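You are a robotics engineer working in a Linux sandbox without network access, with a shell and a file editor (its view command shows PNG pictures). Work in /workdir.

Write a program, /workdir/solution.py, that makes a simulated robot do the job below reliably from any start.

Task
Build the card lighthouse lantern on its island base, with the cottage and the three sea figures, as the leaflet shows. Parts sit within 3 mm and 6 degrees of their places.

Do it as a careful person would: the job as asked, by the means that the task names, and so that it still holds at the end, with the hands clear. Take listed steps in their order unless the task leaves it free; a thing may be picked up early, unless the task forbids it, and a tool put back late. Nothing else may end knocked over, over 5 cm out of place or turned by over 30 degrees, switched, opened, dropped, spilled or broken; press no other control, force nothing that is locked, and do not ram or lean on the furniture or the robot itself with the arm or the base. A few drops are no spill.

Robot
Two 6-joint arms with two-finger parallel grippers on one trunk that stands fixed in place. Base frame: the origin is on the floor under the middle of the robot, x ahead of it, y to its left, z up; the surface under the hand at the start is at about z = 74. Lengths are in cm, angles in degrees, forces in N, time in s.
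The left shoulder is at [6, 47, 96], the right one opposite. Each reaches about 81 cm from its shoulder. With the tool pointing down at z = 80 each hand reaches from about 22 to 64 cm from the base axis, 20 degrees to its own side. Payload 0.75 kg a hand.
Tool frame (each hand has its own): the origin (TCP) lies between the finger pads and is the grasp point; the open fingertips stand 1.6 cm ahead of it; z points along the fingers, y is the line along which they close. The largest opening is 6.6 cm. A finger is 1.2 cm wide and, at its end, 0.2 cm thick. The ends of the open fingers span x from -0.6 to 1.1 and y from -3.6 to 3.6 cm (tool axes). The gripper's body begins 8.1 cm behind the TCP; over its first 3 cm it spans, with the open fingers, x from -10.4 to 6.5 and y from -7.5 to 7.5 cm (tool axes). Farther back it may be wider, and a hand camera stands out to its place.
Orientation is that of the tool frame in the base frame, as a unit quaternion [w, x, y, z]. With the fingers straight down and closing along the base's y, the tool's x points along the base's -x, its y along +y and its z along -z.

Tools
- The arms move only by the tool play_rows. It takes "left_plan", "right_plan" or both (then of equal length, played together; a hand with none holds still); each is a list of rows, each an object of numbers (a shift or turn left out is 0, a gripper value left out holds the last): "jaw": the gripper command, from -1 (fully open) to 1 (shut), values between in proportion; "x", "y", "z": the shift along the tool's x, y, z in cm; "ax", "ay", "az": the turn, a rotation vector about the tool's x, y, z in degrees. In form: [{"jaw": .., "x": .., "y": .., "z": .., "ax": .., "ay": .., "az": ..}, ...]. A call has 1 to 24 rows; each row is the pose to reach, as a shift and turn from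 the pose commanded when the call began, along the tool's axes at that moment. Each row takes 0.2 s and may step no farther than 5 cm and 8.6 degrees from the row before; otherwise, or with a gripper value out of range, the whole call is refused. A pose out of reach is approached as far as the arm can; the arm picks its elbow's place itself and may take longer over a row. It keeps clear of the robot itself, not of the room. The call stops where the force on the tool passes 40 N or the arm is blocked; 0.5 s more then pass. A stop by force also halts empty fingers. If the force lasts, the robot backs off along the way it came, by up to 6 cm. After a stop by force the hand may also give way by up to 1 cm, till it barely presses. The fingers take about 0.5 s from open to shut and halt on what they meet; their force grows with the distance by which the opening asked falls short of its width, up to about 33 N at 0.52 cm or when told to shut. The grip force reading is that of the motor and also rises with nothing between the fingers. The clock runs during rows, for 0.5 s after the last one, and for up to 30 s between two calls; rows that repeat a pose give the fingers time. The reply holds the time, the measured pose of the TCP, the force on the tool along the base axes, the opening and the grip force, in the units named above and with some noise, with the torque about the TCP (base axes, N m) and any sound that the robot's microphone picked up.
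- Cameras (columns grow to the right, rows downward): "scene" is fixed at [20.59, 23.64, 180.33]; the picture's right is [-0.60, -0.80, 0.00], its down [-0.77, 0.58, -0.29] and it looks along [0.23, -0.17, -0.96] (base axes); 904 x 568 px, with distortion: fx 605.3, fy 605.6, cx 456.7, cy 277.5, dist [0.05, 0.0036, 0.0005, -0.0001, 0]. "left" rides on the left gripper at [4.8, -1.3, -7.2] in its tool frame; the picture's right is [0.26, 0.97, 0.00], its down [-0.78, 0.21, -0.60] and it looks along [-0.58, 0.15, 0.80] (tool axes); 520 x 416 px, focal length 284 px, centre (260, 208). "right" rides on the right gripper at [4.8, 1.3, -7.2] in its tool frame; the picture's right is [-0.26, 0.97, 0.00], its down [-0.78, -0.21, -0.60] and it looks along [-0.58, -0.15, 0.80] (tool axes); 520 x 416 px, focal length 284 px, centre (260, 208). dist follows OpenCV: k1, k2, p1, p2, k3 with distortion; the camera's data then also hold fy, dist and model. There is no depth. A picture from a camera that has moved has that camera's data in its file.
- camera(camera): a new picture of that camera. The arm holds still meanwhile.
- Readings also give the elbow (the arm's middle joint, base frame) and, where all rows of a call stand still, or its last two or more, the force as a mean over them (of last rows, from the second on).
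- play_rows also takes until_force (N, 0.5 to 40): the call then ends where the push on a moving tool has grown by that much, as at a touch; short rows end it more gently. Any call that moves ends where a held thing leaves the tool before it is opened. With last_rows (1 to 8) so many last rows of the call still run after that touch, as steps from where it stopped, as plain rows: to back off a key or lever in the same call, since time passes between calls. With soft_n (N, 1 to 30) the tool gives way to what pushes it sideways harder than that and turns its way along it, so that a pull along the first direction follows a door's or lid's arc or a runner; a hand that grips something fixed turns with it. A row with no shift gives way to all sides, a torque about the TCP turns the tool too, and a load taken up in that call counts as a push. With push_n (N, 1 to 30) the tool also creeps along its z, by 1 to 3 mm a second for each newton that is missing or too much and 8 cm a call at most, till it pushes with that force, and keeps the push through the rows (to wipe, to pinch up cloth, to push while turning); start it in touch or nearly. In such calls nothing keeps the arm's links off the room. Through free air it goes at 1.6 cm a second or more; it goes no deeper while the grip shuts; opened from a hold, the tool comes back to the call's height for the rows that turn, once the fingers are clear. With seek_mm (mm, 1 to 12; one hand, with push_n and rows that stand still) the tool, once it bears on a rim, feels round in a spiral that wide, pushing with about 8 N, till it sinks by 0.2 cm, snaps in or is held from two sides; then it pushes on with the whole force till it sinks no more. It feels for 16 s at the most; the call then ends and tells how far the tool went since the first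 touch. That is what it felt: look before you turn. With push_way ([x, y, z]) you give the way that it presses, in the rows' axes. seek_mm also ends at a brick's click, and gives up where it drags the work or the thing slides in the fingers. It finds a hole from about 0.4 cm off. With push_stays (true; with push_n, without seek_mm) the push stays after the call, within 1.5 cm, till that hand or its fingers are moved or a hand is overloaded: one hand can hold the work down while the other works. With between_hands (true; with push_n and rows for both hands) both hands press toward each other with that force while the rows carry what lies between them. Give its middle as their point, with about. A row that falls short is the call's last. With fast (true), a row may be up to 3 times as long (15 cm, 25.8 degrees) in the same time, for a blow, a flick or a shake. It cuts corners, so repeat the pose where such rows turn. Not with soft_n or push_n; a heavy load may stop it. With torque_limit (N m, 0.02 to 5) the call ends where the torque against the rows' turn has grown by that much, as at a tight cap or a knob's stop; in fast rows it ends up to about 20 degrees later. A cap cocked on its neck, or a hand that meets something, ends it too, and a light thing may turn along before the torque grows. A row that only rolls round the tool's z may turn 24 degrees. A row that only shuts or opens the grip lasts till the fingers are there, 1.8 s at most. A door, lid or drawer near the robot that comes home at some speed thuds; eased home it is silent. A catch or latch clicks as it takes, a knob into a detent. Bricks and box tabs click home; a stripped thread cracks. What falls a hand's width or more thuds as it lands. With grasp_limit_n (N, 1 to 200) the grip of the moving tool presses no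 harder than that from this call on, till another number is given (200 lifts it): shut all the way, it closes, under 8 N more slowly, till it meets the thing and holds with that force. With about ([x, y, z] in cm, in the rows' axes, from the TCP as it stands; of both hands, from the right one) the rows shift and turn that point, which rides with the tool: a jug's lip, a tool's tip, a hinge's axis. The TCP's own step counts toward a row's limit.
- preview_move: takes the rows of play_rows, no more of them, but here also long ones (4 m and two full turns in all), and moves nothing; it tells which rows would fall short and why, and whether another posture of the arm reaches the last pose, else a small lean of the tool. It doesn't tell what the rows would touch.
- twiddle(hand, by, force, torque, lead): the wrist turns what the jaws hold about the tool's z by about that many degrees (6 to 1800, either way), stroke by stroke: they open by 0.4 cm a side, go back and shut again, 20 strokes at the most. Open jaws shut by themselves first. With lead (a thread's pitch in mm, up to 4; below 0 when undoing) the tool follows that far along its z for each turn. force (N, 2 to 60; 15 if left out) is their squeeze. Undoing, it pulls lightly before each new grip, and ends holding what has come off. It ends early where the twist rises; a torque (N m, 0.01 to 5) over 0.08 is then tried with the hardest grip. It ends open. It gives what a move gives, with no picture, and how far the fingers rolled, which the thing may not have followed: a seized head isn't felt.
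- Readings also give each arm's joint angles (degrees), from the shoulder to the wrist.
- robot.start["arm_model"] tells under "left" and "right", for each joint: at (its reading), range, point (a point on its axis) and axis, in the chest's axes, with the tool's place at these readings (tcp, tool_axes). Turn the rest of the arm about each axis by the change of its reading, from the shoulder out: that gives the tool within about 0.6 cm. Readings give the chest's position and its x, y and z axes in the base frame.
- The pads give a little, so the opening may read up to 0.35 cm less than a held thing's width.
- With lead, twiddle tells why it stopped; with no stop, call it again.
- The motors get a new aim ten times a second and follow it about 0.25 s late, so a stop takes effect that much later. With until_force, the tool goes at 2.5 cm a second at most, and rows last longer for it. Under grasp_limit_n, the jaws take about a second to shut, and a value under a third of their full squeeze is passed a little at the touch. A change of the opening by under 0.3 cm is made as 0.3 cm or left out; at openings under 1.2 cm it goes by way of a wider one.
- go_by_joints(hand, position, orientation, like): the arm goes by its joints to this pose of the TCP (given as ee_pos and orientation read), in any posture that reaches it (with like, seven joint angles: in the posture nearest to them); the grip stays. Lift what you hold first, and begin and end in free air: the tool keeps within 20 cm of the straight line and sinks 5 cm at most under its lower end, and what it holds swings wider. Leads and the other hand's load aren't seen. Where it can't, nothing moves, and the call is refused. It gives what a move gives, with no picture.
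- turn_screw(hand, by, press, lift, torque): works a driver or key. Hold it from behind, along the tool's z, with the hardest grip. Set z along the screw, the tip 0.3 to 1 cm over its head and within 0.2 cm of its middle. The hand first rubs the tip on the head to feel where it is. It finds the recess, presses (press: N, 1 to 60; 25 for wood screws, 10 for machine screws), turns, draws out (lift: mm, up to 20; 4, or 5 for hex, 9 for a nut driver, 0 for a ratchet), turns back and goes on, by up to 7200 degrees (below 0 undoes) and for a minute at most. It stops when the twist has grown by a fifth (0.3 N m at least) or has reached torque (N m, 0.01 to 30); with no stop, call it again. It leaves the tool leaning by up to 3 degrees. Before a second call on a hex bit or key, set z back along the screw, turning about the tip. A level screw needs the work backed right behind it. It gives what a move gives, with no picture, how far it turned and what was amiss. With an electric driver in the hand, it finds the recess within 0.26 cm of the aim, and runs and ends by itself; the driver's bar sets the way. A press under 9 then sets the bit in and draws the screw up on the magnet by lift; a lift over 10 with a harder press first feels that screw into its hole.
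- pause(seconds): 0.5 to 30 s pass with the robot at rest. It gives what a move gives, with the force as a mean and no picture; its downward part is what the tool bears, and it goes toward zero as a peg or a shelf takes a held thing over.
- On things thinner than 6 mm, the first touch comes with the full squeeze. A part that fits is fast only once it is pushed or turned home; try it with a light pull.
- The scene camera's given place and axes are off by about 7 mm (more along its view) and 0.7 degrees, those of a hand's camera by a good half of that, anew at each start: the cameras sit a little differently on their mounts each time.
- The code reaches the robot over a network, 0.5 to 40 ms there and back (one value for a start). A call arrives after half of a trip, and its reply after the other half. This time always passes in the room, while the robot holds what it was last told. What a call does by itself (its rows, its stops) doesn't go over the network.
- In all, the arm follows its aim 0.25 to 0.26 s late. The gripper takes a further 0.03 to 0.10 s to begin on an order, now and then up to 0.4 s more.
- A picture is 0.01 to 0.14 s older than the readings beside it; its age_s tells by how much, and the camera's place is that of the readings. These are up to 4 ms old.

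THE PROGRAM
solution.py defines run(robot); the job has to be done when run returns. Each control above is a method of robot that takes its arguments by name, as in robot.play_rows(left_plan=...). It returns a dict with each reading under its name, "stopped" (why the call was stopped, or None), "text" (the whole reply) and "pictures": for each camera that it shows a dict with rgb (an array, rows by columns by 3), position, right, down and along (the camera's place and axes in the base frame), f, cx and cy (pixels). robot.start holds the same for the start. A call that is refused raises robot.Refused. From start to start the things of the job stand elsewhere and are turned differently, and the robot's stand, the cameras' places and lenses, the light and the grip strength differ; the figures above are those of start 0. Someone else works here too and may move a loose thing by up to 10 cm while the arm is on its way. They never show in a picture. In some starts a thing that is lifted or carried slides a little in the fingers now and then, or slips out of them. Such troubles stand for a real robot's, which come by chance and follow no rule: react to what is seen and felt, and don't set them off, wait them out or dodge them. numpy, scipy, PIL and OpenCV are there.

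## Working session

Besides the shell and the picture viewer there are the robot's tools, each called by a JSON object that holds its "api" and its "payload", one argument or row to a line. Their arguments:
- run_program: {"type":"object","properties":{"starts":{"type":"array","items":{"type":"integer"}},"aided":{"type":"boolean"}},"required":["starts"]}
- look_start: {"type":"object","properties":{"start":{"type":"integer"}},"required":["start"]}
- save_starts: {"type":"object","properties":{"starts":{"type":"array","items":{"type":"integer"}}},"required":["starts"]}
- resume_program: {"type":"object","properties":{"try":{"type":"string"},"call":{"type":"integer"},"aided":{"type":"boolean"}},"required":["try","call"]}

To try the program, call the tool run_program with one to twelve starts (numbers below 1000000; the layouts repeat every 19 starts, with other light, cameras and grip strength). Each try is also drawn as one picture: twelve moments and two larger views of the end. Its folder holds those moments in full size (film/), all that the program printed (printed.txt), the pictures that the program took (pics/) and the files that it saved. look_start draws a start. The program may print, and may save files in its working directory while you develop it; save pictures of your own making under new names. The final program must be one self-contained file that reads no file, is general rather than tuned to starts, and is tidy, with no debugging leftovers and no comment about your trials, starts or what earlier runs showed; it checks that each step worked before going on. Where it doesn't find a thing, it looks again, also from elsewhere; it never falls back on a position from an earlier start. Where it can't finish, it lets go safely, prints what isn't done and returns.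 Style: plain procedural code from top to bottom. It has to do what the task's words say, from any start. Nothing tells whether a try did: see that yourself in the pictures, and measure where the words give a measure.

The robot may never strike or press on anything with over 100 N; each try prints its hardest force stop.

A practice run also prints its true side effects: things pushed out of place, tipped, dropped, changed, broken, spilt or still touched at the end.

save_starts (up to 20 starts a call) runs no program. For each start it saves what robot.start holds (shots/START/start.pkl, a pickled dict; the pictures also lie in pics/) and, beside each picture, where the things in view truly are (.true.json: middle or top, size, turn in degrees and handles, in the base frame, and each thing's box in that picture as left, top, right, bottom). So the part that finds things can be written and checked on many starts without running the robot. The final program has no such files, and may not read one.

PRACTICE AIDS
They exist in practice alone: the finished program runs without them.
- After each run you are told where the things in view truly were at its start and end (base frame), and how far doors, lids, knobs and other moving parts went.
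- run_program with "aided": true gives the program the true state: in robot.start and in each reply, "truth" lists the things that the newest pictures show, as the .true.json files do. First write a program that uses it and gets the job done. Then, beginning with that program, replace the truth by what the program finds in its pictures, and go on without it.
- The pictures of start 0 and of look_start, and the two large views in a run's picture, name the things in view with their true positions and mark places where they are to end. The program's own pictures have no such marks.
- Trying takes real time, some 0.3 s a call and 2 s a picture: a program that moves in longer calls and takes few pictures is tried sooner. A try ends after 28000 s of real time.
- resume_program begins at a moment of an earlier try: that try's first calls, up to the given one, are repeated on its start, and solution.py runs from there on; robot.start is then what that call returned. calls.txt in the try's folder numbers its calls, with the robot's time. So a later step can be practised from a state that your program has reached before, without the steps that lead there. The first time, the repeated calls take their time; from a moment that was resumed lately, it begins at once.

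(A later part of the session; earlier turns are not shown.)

```bash
cd /workdir/dev; cat p0_head.py p1_shapes.py p1b_dims.py
```

```text
"""Build the card lighthouse lantern: cottage, tower and sea figures, in the leaflet's order.

Lengths are in cm, angles in degrees, and a pose is a 4 x 4 matrix.  Every part is found by fitting a
model of its shape to the pictures, and is steered to its seat by the camera of the hand that holds it.
"""
import cv2
import numpy as np
from numpy.lib.stride_tricks import sliding_window_view
from scipy.ndimage import gaussian_filter1d
from scipy.spatial import ConvexHull
from scipy.spatial.transform import Rotation

inv, norm = np.linalg.inv, np.linalg.norm
X, Y, Z = np.eye(3)


# ---------------------------------------------------------------- poses

def pose(shift=(0, 0, 0), turn=(0, 0, 0)):
    """The pose of a shift and a rotation vector."""
    T = np.eye(4)
    T[:3, :3] = cv2.Rodrigues(np.radians(np.array(turn, float)))[0]
    T[:3, 3] = shift
    return T


def apply(T, points):
    return np.asarray(points, float) @ T[:3, :3].T + T[:3, 3]


def turn_of(R):
    return np.degrees(Rotation.from_matrix(R[:3, :3]).as_rotvec())


def gap(A, B):
    """Shift and turn, along the base axes, that take pose B to pose A."""
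    return np.r_[A[:3, 3] - B[:3, 3], turn_of(A[:3, :3] @ B[:3, :3].T)]


def nudged(T, step):
    """Pose T after a shift and a turn about its own origin, both along the base axes."""
    return pose(T[:3, 3] + step[:3], step[3:]) @ pose(-T[:3, 3]) @ T


def about(origin, pivot):
    """Turns a small motion about an origin into the same motion about a pivot."""
    H = np.eye(6)
    H[:3, 3:] = np.radians(np.cross(np.eye(3), pivot - origin)).T
    return H


def unit(v):
    return v / (norm(v, axis=-1, keepdims=True) + 1e-12)


def angle(a, b):
    return np.degrees(np.arctan2(norm(np.cross(a, b)), np.dot(a, b)))


def swing(a, b):
    """The shortest rotation vector from direction a to direction b."""
    return unit(np.cross(a, b)) * angle(a, b)


def heading(v):
    return np.degrees(np.arctan2(v[1], v[0]))


# ---------------------------------------------------------------- shapes of the kit and the gripper

PAINT = dict(
    backdrop=(170, 165, 155), table=(200, 172, 136), mat=(81, 107, 96), wood=(192, 168, 131),
    paper=(235, 235, 217), sea=(116, 154, 194), foam=(220, 228, 226), sand=(219, 215, 168),
    side=(58, 80, 116), tan=(192, 178, 150), lining=(147, 137, 108), slot=(30, 34, 42), hole=(0, 0, 0),
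    red=(180, 84, 68), white=(200, 202, 187), navy=(65, 69, 100), yellow=(228, 197, 84),
    orange=(290, 200, 68), gable=(128, 155, 178), wall=(195, 197, 180), pane=(195, 180, 122),
    frame=(80, 85, 115), pale=(148, 168, 199), whale=(56, 66, 127), ochre=(190, 173, 100),
    amber=(172, 125, 47), sail=(206, 213, 204), brick=(136, 61, 46), cut=(178, 166, 139), finger=(52, 51, 46))
PAINT_NAMES = list(PAINT)
COLOURS = np.array(list(PAINT.values()), np.float32)


def triangles(corners):
    """Cut a flat polygon into triangles by clipping its ears."""
    P = np.array(corners, float)
    up = np.cross(P, np.roll(P, -1, 0)).sum(0)
    out = []
    while len(P) > 3:
        for i in range(len(P)):
            ear = P[[i - 1, i, (i + 1) % len(P)]]
            sides = np.roll(ear, -1, 0) - ear
            inside = (np.cross(sides, P[:, None] - ear) @ up > 1e-9).all(1)
            if np.cross(sides[0], sides[1]) @ up > 0 and not inside.any():
                break
        out.append(ear)
        P = np.delete(P, i, 0)
    return out + [P]


def flat(corners, paint):
    return [(t, paint) for t in triangles(corners)]


def band(low, high, paint):
    """The faces between two closed loops of equally many points."""
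    return [(np.array(t, float), paint) for i in range(len(low))
            for t in ((low[i - 1], low[i], high[i]), (low[i - 1], high[i], high[i - 1]))]


def level(points, z):
    return [(x, y, z) for x, y in points]


def oblong(x0, x1, y0, y1):
    return [(x0, y0), (x1, y0), (x1, y1), (x0, y1)]


def block(x0, x1, y0, y1, z0, z1, paint, top=None):
    low, high = level(oblong(x0, x1, y0, y1), z0), level(oblong(x0, x1, y0, y1), z1)
    return band(low, high, paint) + flat(high, top or paint)


def ring(radius, z, count=32):
    a = np.arange(count) * 2 * np.pi / count
    return np.c_[radius * np.cos(a), radius * np.sin(a), np.full(count, z)]


def lathe(profile):
    """A round body from (radius, height, paint of the stretch that ends here)."""
    return [face for (r0, z0, _), (r1, z1, paint) in zip(profile, profile[1:])
            for face in band(ring(r0, z0), ring(r1, z1), paint)]


def card(outline, paint, back, prints):
    """A 2 mm card that stands in its y-z plane; outlines are drawn as seen from the front (-x)."""
    def face(points, x):
        return [(x, -u, v) for u, v in points]
    faces = flat(face(outline, -.1), paint) + flat(face(outline, .1), back)
    faces += band(face(outline, -.1), face(outline, .1), 'cut')
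    for layer, (points, ink) in enumerate(prints):
        for side in (-1, 1) if back == paint else (-1,):
            faces += flat(face(points, side * (.101 + .0004 * layer)), ink)
    return faces


def mirrored(half):
    return list(half) + [(-u, v) for u, v in half[::-1] if u]


def moved(faces, T):
    return [(apply(T, t), paint) for t, paint in faces]


def mesh(faces, spacing=.1):
    """Triangles with their paints, and points along all the edges that can show in a picture."""
    faces = [(t, p) for t, p in faces if norm(np.cross(t[1] - t[0], t[2] - t[0])) > 1e-7]
    tris = np.array([t for t, _ in faces])
    paint = np.array([PAINT_NAMES.index(p) for _, p in faces])
    normals = unit(np.cross(tris[:, 1] - tris[:, 0], tris[:, 2] - tris[:, 0]))
    users = {}
    for k, corners in enumerate(np.round(tris, 4).tolist()):
        for i in range(3):
            users.setdefault(tuple(sorted((tuple(corners[i - 1]), tuple(corners[i - 2])))), []).append((k, i))
    edges, sharp, points, edge_of = [], [], [], []
    for (a, b), used in users.items():
        (k, i), (m, j) = used[0], used[-1]
        bend = abs(normals[k] @ normals[m])
        marked = len(used) != 2 or paint[k] != paint[m] or bend < .6
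        if marked or bend < .9999:
            count = int(np.ceil(norm(np.subtract(b, a)) / spacing))
            points.append(a + np.outer((np.arange(count) + .5) / count, np.subtract(b, a)))
            edge_of += [len(edges)] * count
            edges.append((a, b, tris[k, i], tris[m, j]))
            sharp.append(marked)
    corners = tris.reshape(-1, 3)
    centre = (corners.min(0) + corners.max(0)) / 2
    return dict(tris=tris, paint=paint, normals=normals, edges=np.array(edges), sharp=np.array(sharp),
                points=np.vstack(points), edge_of=np.array(edge_of), centre=centre,
                radius=norm(corners - centre, axis=1).max())


@@SHAPES@@

TABLE, MAT = 74., 74.9
DECK = 1.56
ISLAND = (6.65, 12.05)
MAT_EDGES = (-20.47, 11.4, -32.92, 32.93)
CORNER = dict(i=0.03, o=.73, l=2.2, h=.73)
SPIGOT = (2.2, 6.22)
GABLE_SLOTS = ((2.38, -2.44), (2.38, -7.96))
FIGURE_SLOTS = dict(whale=(-4.615, 7.615), seahorse=(-4.615, 0.), boat=(-4.615, -7.615))
COAST = [(6.65, 10.12), (5.75, 10.77), (4.56, 10.84), (4.11, 11.24), (3.36, 11.58), (2.63, 11.63), (1.88, 11.36), (1.1, 10.8), (0.2, 10.78), (-0.46, 10.5), (-1.04, 9.82), (-1.42, 9.01), (-1.75, 7.35), (-1.81, 5.93), (-2.16, 4.77), (-2.45, 2.66), (-2.46, 1.22), (-2.17, -1.62), (-2.29, -4.87), (-2.16, -6.38), (-1.93, -7.37), (-1.52, -8.33), (-0.79, -9.31), (-0.0, -10.69), (0.48, -11.18), (1.08, -11.49), (1.89, -11.45), (2.92, -10.83), (3.41, -11.15), (3.89, -11.43), (4.7, -11.48), (5.31, -11.22), (6.07, -10.26), (6.65, -9.0)]
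DRUMS = (3., 2.8, 2.6, 2.4, 2.2)
DRUM = dict(h=2.585, top=3.2, taper=.184, wall=.415, bevel=.15, drop=.14, rim=.36, s0=2.6, h0=.6)
SLOT = dict(w=.225, l=1.44, w2=.125, l2=1.34, d1=.05, d2=.15)
TAB = [(-1.6, 1), (-1.3, 1), (-1.3, .1), (-1.22, 0), (1.22, 0), (1.3, .1), (1.3, 1), (1.6, 1)]
GALLERY = dict(socket=1.65, foot=2.05, r=2.83, z1=.73, deck=.92, ring=1.665, ring2=1.52, well=1.275, zr=1.51, zr1=1.37, floor=.92, ri=2.586, ro=2.84, z2=1.8, top=1.97)
LIGHT = dict(r=1.2, h=1.95, b=.11, f0=.25, f1=.39, z1=2.26, f2=.25, z2=2.82, top=3.1)
GLAZING = dict(inner=1.69, lower=1.69, low=.74, high=3.2, r=1.995, top=3.95)
DOME = dict(plug=1.64, b=.13, z0=.55, r=2.3, z1=1.38, neck=.31, z2=2.85, ball=.47, z3=3.41, cap=.32, top=3.77)
ROOF = dict(half=3.26, rise=2.55, tx=.09, tz=.13, ridge=2.82, chimney=.705, length=4.14, top=4.98)
GABLE = [(1.22, 0), (1.3, .1), (1.3, 1), (2.79, 1), (2.79, 5), (2.2, 5.46), (2.14, 5.35), (2.14, 2.97), (1.86, 2.97),
         (1.85, 5.4), (1.55, 5.96), (0, 7.17)]
WALL = [(2.52, 0), (2.62, .4), (2.62, 2), (2.89, 2), (2.89, .4), (3., 0), (3.61, 0), (3.61, 4)]
WHALE = [(3.02, 4.22), (-1.97, 4.6), (-2.61, 2.78), (-2.52, 2.07)]
SEAHORSE = [(1.34, 4.17), (.86, 5.85), (.36, 6.3), (-.4, 6.34), (-1.59, 5.26)]
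BOAT = [(2.58, 2.57), (.35, 6.24), (.1, 6.34), (-.75, 6.07), (-2.28, 2.48)]
WHALE_PRINT = [(-2.5, 2.7), (-2.3, 2.1), (-1.7, 1.65), (-.7, 1.45), (.9, 1.57), (1.85, 2.05), (2.25, 2.8), (2.18, 3.4), (2.8, 4.1), (2.05, 3.88), (1.4, 4.12), (1.98, 3.4), (1.65, 2.8), (.95, 2.62), (.3, 2.9), (-.5, 3.55), (-1.3, 3.76), (-2.1, 3.45)]
SEAHORSE_PRINT = [(.5, 2.), (.65, 3.4), (.5, 4.4), (.85, 5.2), (.45, 6.05), (-.35, 6.15), (-1.35, 5.25), (-1.3, 5.05), (-.4, 5.4), (.05, 5.2), (-.55, 4.4), (-.68, 3.8), (-.4, 3.1), (.15, 2.4)]
BOAT_PRINT = [(-2.15, 2.43), (-1.62, 1.55), (1.62, 1.55), (2.38, 2.43), (.18, 2.43), (.18, 6.1), (.02, 6.1), (.02, 2.43)]
HOLDER = dict(w=.857, l=1.9, long=4.2, h=.9)
LEAFLET = dict(x=13.6, y0=-21.3, y1=21.3, dx=12.4, z0=-.8, z1=26.5)
BEAM = dict(front=18.8, top=84.2)
FINGER = [[-.122, .848, .012, .2, 1.54], [-2.102, 1.956, .551, 2.636, -4.]]
PALM = [(-2.2, 2.2, -7.6, 7.6, -10., -7.3), (-3.4, 3.4, -7.6, 7.6, -10.6, -9.6), (-10.4, -3., -2.3, 2.3, -13.8, -8.6),
        (2., 6.5, -2.5, 2.5, -9.4, -7.), (-3.6, 3., -3., 3., -23., -10.)]
KNUCKLE = dict(x=2.55, z=-5.82, r=.8, y0=.585, y1=2.8)
@@SPLIT@@

def slot_faces(T):
    loops = [level(oblong(-w, w, -h, h), z) for w, h, z in (
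        (SLOT['w'], SLOT['l'], DECK + .009), (SLOT['w'], SLOT['l'], DECK - SLOT['d1']),
        (SLOT['w2'], SLOT['l2'], DECK - SLOT['d2']), (SLOT['w2'], SLOT['l2'], .1))]
    faces = flat(loops[0], 'hole') + flat(loops[3], 'slot')
    for k, paint in enumerate(('slot', 'tan', 'slot')):
        faces += band(loops[k], loops[k + 1], paint)
    return moved(faces, T)


def spigot_profile(radius, z, top):
    return [(radius, z, 'tan'), (radius, top - DRUM['drop'], 'tan'), (radius - DRUM['bevel'], top, 'tan'), (0, top, 'tan')]


def island_faces():
    (a, b), c = ISLAND, CORNER
    faces = block(-a, a, -b, b, 0, DECK, 'side', 'sea')
    if len(COAST):
        coast = np.array(COAST)
        inward = unit(np.roll(coast, -1, 0) - np.roll(coast, 1, 0))[:, ::-1] * [-1, 1]
        beach = coast + .13 * inward
        beach[[0, -1], 0] = a
        faces += flat(level(coast, DECK + .003), 'foam') + flat(level(beach, DECK + .006), 'sand')
    faces += moved(lathe(spigot_profile(DRUM['s0'], DECK, DECK + DRUM['h0'])), pose((*SPIGOT, 0)))
    for spot in GABLE_SLOTS:
        faces += slot_faces(pose((*spot, 0), 90 * Z))
    for spot in FIGURE_SLOTS.values():
        faces += slot_faces(pose((*spot, 0)))
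    for sx in (-1, 1):
        for sy in (-1, 1):
            corner = [(sx * (a + u), sy * (b + v)) for u, v in
                      ((c['i'], c['i']), (-c['l'], c['i']), (-c['l'], c['o']), (c['o'], c['o']), (c['o'], -c['l']), (c['i'], -c['l']))]
            faces += band(level(corner, 0), level(corner, c['h']), 'wood') + flat(level(corner, c['h']), 'wood')
    return faces


def drum_faces(radius, paint):
    top = radius - DRUM['taper']
    return lathe([(0, 2.2, ''), (radius - DRUM['rim'] - .15, 2.2, 'lining'), (radius - DRUM['rim'], 0, 'lining'), (radius, 0, 'lining'), (top, DRUM['h'], paint),
                  (top - DRUM['wall'], DRUM['h'], paint)] + spigot_profile(top - DRUM['wall'], DRUM['h'], DRUM['top'])[1:])


def painted(profile, paint):
    return lathe([(r, z, paint) for r, z in profile])


def gallery_faces():
    g = GALLERY
    return painted([(0, .65), (g['socket'], .65), (g['socket'], 0), (g['foot'], 0), (g['r'], g['z1']), (g['r'], g['deck']), (g['ring'], g['deck']), (g['ring'], g['zr1']),
                    (g['ring2'], g['zr']), (g['well'], g['zr']), (g['well'], g['floor']), (0, g['floor'])], 'navy') + painted(
        [(g['ri'], g['z2']), (g['ro'], g['z2']), (g['ro'], g['top']), (g['ri'], g['top']), (g['ri'], g['z2'])], 'white')


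def light_faces():
    g = LIGHT
    return painted([(0, 0), (g['r'] - g['b'], 0), (g['r'], g['b']), (g['r'], g['h']), (0, g['h'])], 'yellow') + painted(
        [(g['f0'], g['h'] + .005), (g['f1'], g['z1']), (g['f2'], g['z2']), (0, g['top'])], 'orange')


def glazing_faces():
    g = GLAZING
    return [f for i, z0, z1 in ((g['lower'], 0, g['low']), (g['inner'], g['high'], g['top']))
            for f in painted([(i, z0), (g['r'], z0), (g['r'], z1), (i, z1), (i, z0)], 'navy')]


def dome_faces():
    g = DOME
    return painted([(0, 0), (g['plug'] - g['b'], 0), (g['plug'], g['b']), (g['plug'], g['z0']), (g['r'], g['z0']), (g['r'], g['z1']), (g['neck'], g['z2']),
                    (g['ball'], g['z3']), (g['cap'], g['top']), (0, g['top'])], 'red')


def roof_faces():
    w, c = ROOF['half'], ROOF['chimney']
    section = mirrored([(w, 0), (w + ROOF['tx'], ROOF['tz']), (0, ROOF['ridge'])]) + [(0, ROOF['rise'])]
    ends = [[(u, y, v) for u, v in section] for y in (-ROOF['length'], ROOF['length'])]
    eave = ROOF['ridge'] - c * (ROOF['ridge'] - ROOF['tz']) / (w + ROOF['tx']) + .005
    foot = [(-c, -c, eave), (0, -c, ROOF['ridge'] + .005), (c, -c, eave), (c, c, eave), (0, c, ROOF['ridge'] + .005), (-c, c, eave)]
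    head = [(x, y, ROOF['top']) for x, y, _ in foot]
    return band(*ends, 'navy') + flat(ends[0], 'navy') + flat(ends[1], 'navy') + band(foot, head, 'red') + flat(head, 'red')


def window(u, v):
    return [(oblong(u - .54, u + .54, v - .56, v + .56), 'frame')] + [
        (oblong(u + a - .21, u + a + .21, v + b - .22, v + b + .22), 'pane') for a in (-.245, .245) for b in (-.255, .255)]


def finger_faces(side):
    tip, root = [level(oblong(x0, x1, side * y0, side * y1), z) for x0, x1, y0, y1, z in FINGER]
    return flat(tip, 'finger') + band(tip, root, 'finger')


def knuckle_faces(side):
    k = KNUCKLE
    bow = [(k['x'] + k['r'] * np.cos(a), k['z'] + k['r'] * np.sin(a)) for a in np.radians(np.arange(-90, 91, 30))]
    section = [(-2.12, -4.), (-3.1, -7.3), (1.7, -7.3)] + bow + [(1.9, -4.)]
    ends = [[(x, side * y, z) for x, z in section] for y in (k['y0'], k['y1'])]
    return band(*ends, 'finger') + flat(ends[0], 'finger') + flat(ends[1], 'finger')


def leaflet_faces():
    x0, x1, y0, y1 = LEAFLET['x'], LEAFLET['x'] + LEAFLET['dx'], LEAFLET['y0'], LEAFLET['y1']
    z0, z1 = LEAFLET['z0'], LEAFLET['z1']
    return flat([(x0, y0, z0), (x0, y1, z0), (x1, y1, z1), (x1, y0, z1)], 'paper')


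FACES = dict(
    table=lambda: flat(level(oblong(24, 110, -70, 90), TABLE), 'table'),
    mat=lambda: block(*MAT_EDGES, TABLE - MAT, 0, 'wood', 'mat'),
    island=island_faces,
    leaflet=leaflet_faces,
    drum1=lambda: drum_faces(DRUMS[0], 'red'),
    drum2=lambda: drum_faces(DRUMS[1], 'white'),
    drum3=lambda: drum_faces(DRUMS[2], 'red'),
    drum4=lambda: drum_faces(DRUMS[3], 'white'),
    drum5=lambda: drum_faces(DRUMS[4], 'red'),
    gallery=gallery_faces,
    light=light_faces,
    glazing=glazing_faces,
    dome=dome_faces,
    roof=roof_faces,
    gable=lambda: card(mirrored(GABLE), 'gable', 'gable', window(0, 3.96)),
    wall=lambda: card(mirrored(WALL), 'wall', 'wall', window(-1.65, 2.11) + window(1.65, 2.11) + [(oblong(-.61, .61, .01, 2.65), 'brick')]),
    whale=lambda: card(TAB + WHALE, 'pale', 'lining', [(WHALE_PRINT, 'whale')]),
    seahorse=lambda: card(TAB + SEAHORSE, 'ochre', 'lining', [(SEAHORSE_PRINT, 'amber')]),
    boat=lambda: card(TAB + BOAT, 'sail', 'lining', [(BOAT_PRINT, 'brick')]),
    holder=lambda: block(-HOLDER['w'], HOLDER['w'], -HOLDER['l'], HOLDER['l'], 0, HOLDER['h'], 'wood'),
    long_holder=lambda: block(-HOLDER['w'], HOLDER['w'], -HOLDER['long'], HOLDER['long'], 0, HOLDER['h'], 'wood'),
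    palm=lambda: [face for box in PALM for face in block(*box, 'finger')],
    finger_a=lambda: finger_faces(1),
    finger_b=lambda: finger_faces(-1),
    knuckle_a=lambda: knuckle_faces(1),
    knuckle_b=lambda: knuckle_faces(-1))
SHAPES = {name: mesh(make(), dict(table=2., mat=.4, leaflet=.4).get(name, .1)) for name, make in FACES.items()}
```

```bash
cd /workdir/dev; cat p2_vision.py
```

```text
# ---------------------------------------------------------------- fitting shapes to pictures

OPPONENT = np.array([[1, -1, 0], [.5, .5, -1], [.2, .2, .2]], np.float32).T
PROFILE = np.arange(-3.75, 4, .5)
WINDOW = np.exp(-.5 * (PROFILE / 2.4) ** 2) / np.exp(-.5 * (PROFILE / 2.4) ** 2).sum()
SHADOWS = inv(.35 ** 2 + .25 ** 2 * np.eye(4))
SCATTER = np.random.default_rng(0).standard_normal((1200, 6))


def body(shape, T, name=None):
    return dict(shape=shape, pose=T, name=name)


def view_of(picture):
    """A picture as an ideal pinhole view, with the camera's pose as it is read."""
    image = picture['rgb']
    centre = np.array([picture['cx'], picture['cy']]) - .5
    f = picture['f']
    if 'dist' in picture:
        given = np.array([[f, 0, centre[0]], [0, picture['fy'], centre[1]], [0, 0, 1]])
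        ideal = np.array([[f, 0, centre[0]], [0, f, centre[1]], [0, 0, 1]])
        image = cv2.undistort(image, given, np.array(picture['dist'], float), None, ideal)
    T = pose(picture['position'])
    T[:3, :3] = Rotation.from_matrix(np.array([picture[k] for k in ('right', 'down', 'along')]).T).as_matrix()
    return dict(image=image.astype(np.float32), f=f, centre=centre, pose=T, gain=np.ones(3, np.float32))


def project(view, points):
    """Pixels and depths of points."""
    P = apply(inv(view['pose']), points)
    return P[..., :2] / np.maximum(P[..., 2:], .05) * view['f'] + view['centre'], P[..., 2]


def rays_at(view, pixels):
    slopes = (pixels - view['centre']) / view['f']
    return np.concatenate([slopes, np.ones_like(slopes[..., :1])], -1) @ view['pose'][:3, :3].T


def in_frame(view, pixels, margin):
    return ((pixels > margin) & (pixels < np.array(view['image'].shape[1::-1]) - 1 - margin)).all(-1)


def sample(image, pixels):
    grid = pixels.reshape(-1, pixels.shape[-2], 2).astype(np.float32)
    found = cv2.remap(image, grid, None, cv2.INTER_LINEAR, borderMode=cv2.BORDER_REPLICATE)
    return found.reshape(pixels.shape[:-1] + image.shape[2:])


def cast(view, pixels, bodies):
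    """What the bodies would show at these pixels: depth, colour, paint and the body's number."""
    rays = rays_at(view, pixels).reshape(-1, 3)
    near, shade = np.full(len(rays), 1e-3), np.ones(len(rays), np.float32)
    paint, owner = np.zeros(len(rays), int), np.full(len(rays), -1)
    for k, b in enumerate(bodies):
        shape, R = b['shape'], b['pose'][:3, :3]
        eye, local = (view['pose'][:3, 3] - b['pose'][:3, 3]) @ R, rays @ R
        to = shape['centre'] - eye
        close = np.flatnonzero(unit(local) @ to >= np.sqrt(to @ to - shape['radius'] ** 2)
                               if norm(to) > shape['radius'] else near)
        if not len(close):
            continue
        V = shape['tris'] - eye
        dual = np.cross(V[:, [1, 2, 0]], V[:, [2, 0, 1]])
        dual = (dual / ((dual[:, 0] * V[:, 0]).sum(1) + 1e-12)[:, None, None]).astype(np.float32)
        u, v, w = (local[close].astype(np.float32) @ dual[:, i].T for i in range(3))
        hits = (u + v + w) * (np.minimum(np.minimum(u, v), w) >= 0)
        holes = shape['paint'] == PAINT_NAMES.index('hole')
        if holes.any():
            skin = np.ptp(shape['tris'][:, :, 2], axis=1) + abs(shape['tris'][:, 0, 2] - DECK) < .02
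            hits[np.ix_(hits[:, holes].any(1), skin)] = 0
        face = hits.argmax(1)
        hit = hits[np.arange(len(face)), face]
        nearer = hit > near[close]
        close, face = close[nearer], face[nearer]
        upward = shape['normals'] @ R[2] * -np.sign((shape['normals'] * V[:, 0]).sum(1))
        near[close], paint[close], owner[close] = hit[nearer], shape['paint'][face], k
        shade[close] = np.maximum(.64 + .36 * upward[face], .45)
    colour = np.minimum(COLOURS[paint] * shade[:, None] * view['gain'], 250)
    size = pixels.shape[:-1]
    return (1 / near).reshape(size), colour.reshape(size + (3,)), paint.reshape(size), owner.reshape(size)


def expose(view, bodies):
    """Take the picture's brightness and colour cast from the large known surfaces in it."""
    height, width = view['image'].shape[:2]
    pixels = np.stack(np.meshgrid(np.arange(6, width, 12.), np.arange(6, height, 12.)), -1)
    view['gain'] = np.ones(3, np.float32)
    _, colour, paint, _ = cast(view, pixels, bodies)
    seen = sample(cv2.blur(view['image'], (5, 5)), pixels)
    ratio = np.log((seen + 4) / (colour + 4))
    known = np.isin(paint, [PAINT_NAMES.index(p) for p in ('table', 'mat', 'sea', 'sand', 'tan', 'red', 'white')])
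    known &= (np.ptp(ratio, axis=-1) < .35) & (ratio.mean(-1) > -.8) & (seen.max(-1) < 252)
    if known.sum() > 12:
        view['gain'] = np.exp(np.median(ratio[known], axis=0)).astype(np.float32)


def outline(view, movers, others, cell, span):
    """Points on the movers' visible edges, with the colours expected across each of them."""
    eye, points, tangents = view['pose'][:3, 3], [], []
    for b in movers:
        shape = b['shape']
        E = shape['edges'] - apply(inv(b['pose']), eye)
        plane = np.cross(E[:, 0], E[:, 1])
        shown = (shape['sharp'] | ((plane * E[:, 2]).sum(1) * (plane * E[:, 3]).sum(1) > 0))[shape['edge_of']]
        points.append(apply(b['pose'], shape['points'][shown]))
        tangents.append(unit(E[:, 1] - E[:, 0])[shape['edge_of'][shown]] @ b['pose'][:3, :3].T)
    points, tangents = np.vstack(points), np.vstack(tangents)
    pixels, depth = project(view, points)
    along = project(view, points + .01 * tangents)[0] - pixels
    normals = unit(along)[:, ::-1] * [1, -1]
    keep = np.flatnonzero(in_frame(view, pixels, 4) & (depth > 1.5) & (norm(along, axis=1) * depth > .002 * view['f']))
    keep = keep[np.argsort(depth[keep])]
    slant = np.round(np.arctan2(normals[keep, 1], normals[keep, 0]) * 4 / np.pi) % 4
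    lane = np.round((pixels[keep] * normals[keep] * np.sign(normals[keep] @ [1, .41])[:, None]).sum(1) / 1.5) % 3
    cells = np.c_[pixels[keep] // cell, slant, lane] @ [1, 1e3, 1e6, 1e7]
    keep = keep[np.unique(cells, return_index=True)[1]]
    bodies = movers + others
    reach, colour, _, _ = cast(view, pixels[keep, None] + normals[keep, None] * [[-.25], [.25]], bodies)
    keep = keep[(reach.max(1) > depth[keep] - .06) & (norm(colour[:, 0] - colour[:, 1], axis=1) > 12)]
    keep = keep[np.linspace(0, len(keep) - 1, min(len(keep), 450)).astype(int)]
    reach, colour, _, owner = cast(view, pixels[keep, None] + normals[keep, None] * span[:, None], bodies)
    free = ~((owner >= len(movers)) & (reach < depth[keep, None] - .5)).any(1)
    keep = keep[free]
    return points[keep], pixels[keep], normals[keep], colour[free]


def flow(view, points, pivot):
    """How the points' pixels move with a small shift and turn about the pivot (points x 2 x 6)."""
    P = apply(inv(view['pose']), points)
    D = view['pose'][:3, :3].T
    lens = (D[None, :2] - P[:, :2, None] / P[:, 2:, None] * D[None, 2:]) * view['f'] / P[:, 2:, None]
    return np.concatenate([lens, np.radians(np.cross((points - pivot)[:, None], lens))], 2)


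def tint(colours):
    """Colour coordinates that shading changes little."""
    return np.log(colours + 12) @ (OPPONENT * np.float32([1, 1, .5]))


def search(view, movers, others, pivot, mean, spread):
    """Try many motions of the movers, drawn from a Gaussian, for the colours on both sides of their edges."""
    points, pixels, normals, colour = outline(view, movers, others, 6, np.array([-2., 2.]))
    wanted = tint(colour)
    useful = np.flatnonzero(norm(wanted[:, 0] - wanted[:, 1], axis=1) > .1)
    if len(useful) < 8:
        return mean
    useful = useful[np.linspace(0, len(useful) - 1, min(len(useful), 160)).astype(int)]
    points, normals, wanted = points[useful], normals[useful], wanted[useful]
    J = np.einsum('ni,nij->nj', normals, flow(view, points, pivot))
    seen = tint(cv2.GaussianBlur(view['image'], (0, 0), 1))
    start, prior, best = mean, inv(spread), mean
    for _ in range(5):
        width = np.clip(.5 * np.sqrt(np.median(((J @ spread) * J).sum(1))), 2, 6)
        tries = np.vstack([best, mean + SCATTER @ np.linalg.cholesky(spread).T])
        turns = Rotation.from_rotvec(np.radians(tries[:, 3:])).as_matrix()
        at = project(view, (points - pivot) @ turns.transpose(0, 2, 1) + pivot + tries[:, None, :3])[0]
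        left, right = sample(seen, at - width * normals), sample(seen, at + width * normals)
        miss = [((side - wanted[:, i]) ** 2).sum(-1) for i, side in enumerate((left, right))]
        jump = wanted[:, 1] - wanted[:, 0]
        contrast = np.clip(((right - left) * jump).sum(-1) / (jump ** 2).sum(-1), 0, 1)
        score = (contrast * (np.exp(-miss[0] / .05) + np.exp(-miss[1] / .05))).mean(1) / 2
        score -= .002 * (((tries - start) @ prior) * (tries - start)).sum(1)
        elite = tries[np.argsort(-score)[:25]]
        best, mean, spread = elite[0], elite[:12].mean(0), .8 * np.cov(elite.T) + .08 * spread
    return best


def match(view, pixels, normals, colour, reach):
    """How well the picture agrees with the expected colours, for shifts across each edge.

    Light and shadow are unknown, so each stretch of one colour may be brighter or darker than expected.
    """
    shifts = np.arange(-reach, reach + .1, .5)
    across = np.arange(PROFILE[0] - reach, PROFILE[-1] + reach + .1, .5)
    line = pixels[:, None] + normals[:, None] * across[:, None]
    sideways = normals[:, None, ::-1] * [1, -1]
    seen = sum(sample(view['image'], line + k * sideways) for k in (-1.2, 0, 1.2)) / 3
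    seen = sliding_window_view(seen, len(PROFILE), axis=1).swapaxes(2, 3)
    stretch = np.cumsum(norm(np.diff(colour, axis=1, prepend=colour[:, :1]), axis=2) > 10, 1)
    stretch = np.clip(stretch - stretch[:, 7:8] + 1, 0, 3)[:, None] == np.arange(4)[:, None]
    parts = gaussian_filter1d(colour[:, None] * stretch[..., None], 1.7, axis=2, mode='nearest')
    plain = parts.sum(1, keepdims=True)
    A, miss = [(c @ OPPONENT * np.sqrt(WINDOW)[:, None]).reshape(*c.shape[:2], -1)
               / (.05 * (WINDOW @ plain).mean(-1, keepdims=True) + 1) for c in (parts, seen - plain)]
    light = np.linalg.solve(A @ A.swapaxes(1, 2) + SHADOWS, A @ miss.swapaxes(1, 2)).swapaxes(1, 2)
    wanted = np.einsum('nsk,nkpc->nspc', np.maximum(1 + light, .1), parts)
    (seen_mean, seen), (wanted_mean, wanted), (_, plain) = [
        (WINDOW @ c, (c - (WINDOW @ c)[:, :, None]) @ OPPONENT / ((WINDOW @ c).mean(-1) + 15)[..., None, None])
        for c in (seen, wanted, plain)]
    seen_size, wanted_size, plain_size = (np.sqrt((c ** 2).sum(-1) @ WINDOW) for c in (seen, wanted, plain))
    likeness = np.maximum((seen * wanted).sum(-1) @ WINDOW / (seen_size * wanted_size + 1e-6), 0)
    strength = np.minimum(np.minimum(seen_size / (.45 * plain_size + .015), 2.4 * wanted_size / (seen_size + 1e-6)), 1)
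    same = np.exp(-((tint(seen_mean) - tint(wanted_mean)) ** 2).sum(-1) / .06 - ((light @ SHADOWS) * light).sum(-1) / 10)
    return shifts, likeness ** 3 * seen_size, likeness ** 4 * strength * same, np.minimum(plain_size[:, 0] / .12, 1)


def edge_offsets(view, movers, others, reach, cell):
    """For points on the movers' edges: how far off the edge lies in the picture, and how sure that is."""
    points, pixels, normals, colour = outline(view, movers, others, cell, PROFILE)
    if len(points) < 4:
        return points[:0], normals[:0], np.zeros(0), np.zeros(0), np.zeros(0)
    shifts, height, grade, worth = match(view, pixels, normals, colour, reach)
    peak = (height[:, 1:-1] >= height[:, :-2]) & (height[:, 1:-1] > height[:, 2:])
    rated = peak * grade[:, 1:-1]
    k, rows = (rated * np.exp(-.5 * (shifts[1:-1] / reach) ** 2)).argmax(1), np.arange(len(points))
    a, b, c = height[rows, k], height[rows, k + 1], height[rows, k + 2]
    offsets = shifts[k + 1] + .25 * np.clip((c - a) / (2 * b - a - c + 1e-9), -1, 1)
    return points, normals, offsets, rated[rows, k], worth


def fit(view, movers, others, pivot, spread, coarse=True):
    """The rigid motion of the movers that fits them to the picture, given its expected covariance.

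    Returns the motion as a pose and as shift and turn about the pivot, its covariance, the share of
    the expected edges that was found, and their number.
    """
    def shifted(step):
        M = pose(pivot + step[:3], step[3:]) @ pose(-pivot)
        return M, [dict(b, pose=M @ b['pose']) for b in movers]

    step, prior = np.zeros(6), inv(spread)
    if coarse:
        step = search(view, movers, others, pivot, step, spread)
    information, share, count = prior, 0., 0
    cell = np.clip(movers[0]['shape']['radius'] * view['f'] / max(norm(pivot - view['pose'][:3, 3]), 1) / 12, 2.5, 6)
    for reach, slack in ((7, 3), (4, 1.5), (2.5, .8), (2, .7))[0 if coarse else 1:]:
        points, normals, offsets, grade, worth = edge_offsets(view, shifted(step)[1], others, reach, cell)
        if len(points) < 4:
            break
        J = np.einsum('ni,nij->nj', normals, flow(view, points, pivot + step[:3]))
        change = np.zeros(6)
        for scale in np.geomspace(reach, slack, 6):
            weight = grade * worth / (1 + ((offsets - J @ change) / scale) ** 2) ** 2
            information = J.T @ (J * weight[:, None]) + prior
            change = np.linalg.solve(information, J.T @ (weight * offsets) - prior @ step)
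        step = np.r_[step[:3] + change[:3], turn_of(pose(turn=change[3:]) @ pose(turn=step[3:]))]
        found = (grade > .3) & (abs(offsets - J @ change) < 1.2)
        share, count = worth @ found / (worth.sum() + 1e-9), int(found.sum())
    return dict(motion=shifted(step)[0], step=step, spread=inv(information), share=share, count=count)


def spread_of(shift, turn):
    return np.diag(np.r_[np.broadcast_to(shift, 3), np.broadcast_to(turn, 3)] ** 2.)
```

```bash
cd /workdir/dev; cat p3_arm.py
```

```text
# ---------------------------------------------------------------- the arms

LINKS = ((0, 0, 0), (0, 0, 0), (5.95, 0, 30), (0, 0, 30), (0, 0, 0), (0, 0, 0))
AXES = (Z, Y, Y, Z, Y, Z)
WRIST = 19.98
LOWEST = np.array([-120, -60, 27, -150, 9, -170])
HIGHEST = np.array([120, 69.5, 165, 150, 122, 170])
SAG = np.array([0, -1.6, -.45, 0, 0, 0])
FRICTION = np.array([.14, 1.22, .36, .12, .12, .12])
LEAST = np.array([.35, .6, .7, .7, .7, .7])
WIDEST = 6.6

hands, things, world = {}, {}, {}


def give_up(reason):
    raise RuntimeError(reason)


def other(hand):
    return hands['left' if hand['side'] == 'right' else 'right']


def chain(hand, q):
    """The tool's pose at these joint angles, and how it moves with each of them."""
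    T, joints = pose(hand['shoulder']), []
    for link, axis, turn in zip(LINKS, AXES, q):
        T = T @ pose(link, turn * axis)
        joints.append((T[:3, :3] @ axis, T[:3, 3]))
    T = T @ pose(WRIST * Z)
    axes, points = np.array(joints).swapaxes(0, 1)
    return T, np.c_[np.radians(np.cross(axes, T[:3, 3] - points)), axes].T


def posture(hand, T):
    """The joint angles, elbow up, for a pose of the tool."""
    wrist = T[:3, 3] - WRIST * T[:3, 2] - hand['shoulder']
    span, upper, fore = norm(wrist), norm(LINKS[2]), norm(LINKS[3])
    first, second = (np.degrees(np.arccos(min(1, (a * a + span * span - b * b) / (2 * a * span))))
                     for a, b in ((upper, fore), (fore, upper)))
    slope = heading((wrist[2], norm(wrist[:2])))
    lift = slope - first - heading(LINKS[2][::-2])
    R = (pose(turn=heading(wrist) * Z) @ pose(turn=(slope + second) * Y))[:3, :3].T @ T[:3, :3]
    return np.array([heading(wrist), lift, slope + second - lift, heading(R[:, 2]),
                     heading((R[2, 2], norm(R[:2, 2]))), heading((-R[2, 0], R[2, 1]))])


def strain(q):
    """How awkward a posture is; infinite where it can't be taken."""
    room = np.minimum(q - LOWEST, HIGHEST - q)
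    if room.min() < 0:
        return np.inf
    return (np.maximum(1 - room / [30, 13, 40, 60, 28, 25], 0) ** 2).sum() + (q[3] / 150) ** 2


def misreading(hand, q):
    """How the tool's true pose departs from its reading with each of the arm's unknown errors."""
    T, J = chain(hand, q)
    return np.c_[J, np.r_[T[:3, :3], np.zeros((3, 3))], np.eye(6, 3), np.eye(6)]


def true_tool(hand, q):
    return nudged(chain(hand, q)[0], misreading(hand, q) @ hand['error'])


def posture_for(hand, T):
    """The joint readings at which the tool truly has this pose."""
    q = posture(hand, T)
    for _ in range(2):
        q = posture(hand, nudged(T, -misreading(hand, q) @ hand['error']))
    return q


def refresh():
    """Bring the tools, and what they hold, in line with the readings and the errors known so far."""
    for hand in hands.values():
        hand['tool'] = true_tool(hand, hand['q'])
        if hand['load']:
            things[hand['load']]['pose'] = hand['tool'] @ hand['grip']


def take_readings(reply):
    """The joint angles as read, improved by the finer reading of the tool's pose."""
    for side, hand in hands.items():
        q = np.delete(reply[side + '_joint angles'], 2) * hand['signs']
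        w, *vector = reply[side + '_orientation']
        T = pose(reply[side + '_ee_pos'], np.degrees(Rotation.from_quat([*vector, w]).as_rotvec()))
        reached, J = chain(hand, q)
        q += J.T @ np.linalg.solve(J @ J.T + spread_of(.25, 1.6), gap(T, reached))
        hand.update(q=q, opening=reply[side + '_opening'])
    refresh()


def record(hand, command, reply):
    """Note where a move has left the arm. After a stop its commanded pose is no longer known."""
    take_readings(reply)
    hand['command'] = None if reply['stopped'] else command
    if reply['stopped']:
        note('STOPPED', hand['side'], reply['text'])  #DBG
        give_up(f"the {hand['side']} hand was stopped: {reply['stopped']}")


def glide(hand, command):
    """One even move of all joints, which also makes the commanded pose known."""
    T = chain(hand, command)[0]
    record(hand, command, world['robot'].go_by_joints(
        hand=hand['side'], position=T[:3, 3].tolist(), like=np.insert(command * hand['signs'], 2, 0).tolist(),
        orientation=np.roll(Rotation.from_matrix(T[:3, :3]).as_quat(), 1).tolist()))


def play(hand, commands, **options):
    """Send joint commands as rows, which count from the pose last commanded."""
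    for first in range(0, len(commands), 24):
        batch, origin = commands[first:first + 24], inv(chain(hand, hand['command'])[0])
        steps = [origin @ chain(hand, command)[0] for command in batch]
        rows = [dict(zip(('x', 'y', 'z', 'ax', 'ay', 'az', 'jaw'), map(float, (*T[:3, 3], *turn_of(T), hand['jaw']))))
                for T in steps]
        record(hand, batch[-1], world['robot'].play_rows(**{hand['side'] + '_plan': rows}, **options))


def between(hand, start, end, shift, turn):
    """Postures on the way from one to another, at most so far apart."""
    J = [chain(hand, start + (end - start) * share)[1] @ (end - start) for share in (0, .5, 1)]
    count = int(max(max(norm(j[:3]) / shift, norm(j[3:]) / turn) for j in J)) + 1
    return list(np.linspace(start, end, count + 1)[1:])


def drive(hand, path, pace=3.5):
    """Go through postures. Each joint's command leads it by the friction that it has to overcome."""
    commands, before, way = [hand['command']], hand['q'], np.zeros(6)
    for q in path:
        for point in between(hand, before, q, pace, 2.2 * pace):
            way = np.where(abs(q - before) > .15, np.sign(q - before), way)
            commands += between(hand, commands[-1], point + hand['sag'] + way * FRICTION, 4.5, 7.9)
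        before = q
    play(hand, commands[1:])


def astray(hand, T, focus):
    """The way, along its own axes, that a frame on the tool has yet to go until the tool is at pose T."""
    return (inv(hand['tool'] @ focus) @ T @ focus)[:3, 3]


def come_in(hand, T, way=Z, length=1.5):
    """Back off with all joints and come to a pose in one move, which repeats closely in spite of friction."""
    goal, near, back = (posture_for(hand, pose(distance * way) @ T) for distance in (0, 1.5, length))
    side = np.sign(near - goal + .3 * LEAST)
    back = goal + side * np.maximum(side * (back - goal), LEAST)
    glide(hand, back + hand['sag'] + np.sign(back - hand['q']) * FRICTION)
    hand['neutral'] = goal + hand['sag']
    glide(hand, hand['neutral'] - side * FRICTION)
    return goal - hand['q']


def steer(hand, T, focus, tolerance, way=Z):
    """Come in to a pose, adding a share of each miss to the commands, until a frame on the tool is within tolerance."""
    for gain in (.8, .6, .5, .4, .4, .4):
        hand['sag'] = np.clip(hand['sag'] + gain * come_in(hand, T, way), SAG - 2, SAG + 2)
        note('   steer', astray(hand, T, focus), hand['sag'] - SAG)  #DBG
        if norm(astray(hand, T, focus) / tolerance) < 1:
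            break


def creep(hand, shift, point):
    """Shift a point on the tool along a straight line. Joints with little way to go would stick: others stand in."""
    start = hand['q']
    shares = np.linspace(0, 1, int(norm(shift) / .45) + 2)
    path = np.array([posture_for(hand, pose(share * shift) @ hand['tool']) for share in shares]) - start
    idle = abs(path[-1]) < np.minimum(LEAST, .5 * abs(path[-1, 1:3]).max())
    idle[[0, 4]] = False
    J = np.diag([1, 1, 1, .05, .05, .05]) @ about(hand['tool'][:3, 3], point) @ chain(hand, start)[1]
    path[:, ~idle] += path[:, idle] @ (np.linalg.pinv(J[:, ~idle]) @ J[:, idle]).T
    path[:, idle] = 0
    commands = start + path + hand['sag'] + np.clip(path[-1] / .06, -1, 1) * FRICTION
    play(hand, between(hand, hand['command'], commands[0], 3, 6) + list(commands[1:]))


def leverage(hand, point):
    """How a point on the tool moves with each degree of each joint."""
    return (about(hand['tool'][:3, 3], point) @ chain(hand, hand['q'])[1])[:3]


def slant(hand, point):
    """The way that a point on the tool goes while the shoulder alone raises it by 1 cm."""
    return leverage(hand, point)[:, 1] / leverage(hand, point)[2, 1]


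def nimble_step(hand, q, shift, point):
    """The turns of waist, shoulder and wrist that shift a point on the tool. The elbow would jump, so it stays."""
    T, motions = chain(hand, q)
    for joints in ([0, 1, 4], [0, 1]):
        J, step = (about(T[:3, 3], point) @ motions)[:3, joints], np.zeros(6)
        step[joints] = np.linalg.solve(J.T @ J + .002 * np.eye(len(joints)), J.T @ shift)
        if abs(step[4]) > .25:
            break
    return step * (abs(step) > .02)


def ease(hand, shift, point):
    """Shift a point on the tool a little, while friction holds the joints that have no part in it."""
    step = nimble_step(hand, hand['q'], shift, point)
    before = hand['q']  #DBG
    hand['neutral'] = np.where(step, hand['q'] + hand['sag'] + step, hand['neutral'])
    glide(hand, hand['neutral'] + np.sign(step) * FRICTION)
    note('    ease', step, hand['q'] - before - step)  #DBG


def set_jaws(hand, opening, force=200):
    hand['jaw'] = float(np.clip(1 - 2 * opening / WIDEST, -1, 1))
    play(hand, [hand['command']] * (7 if opening == 0 else 3), grasp_limit_n=force)
```

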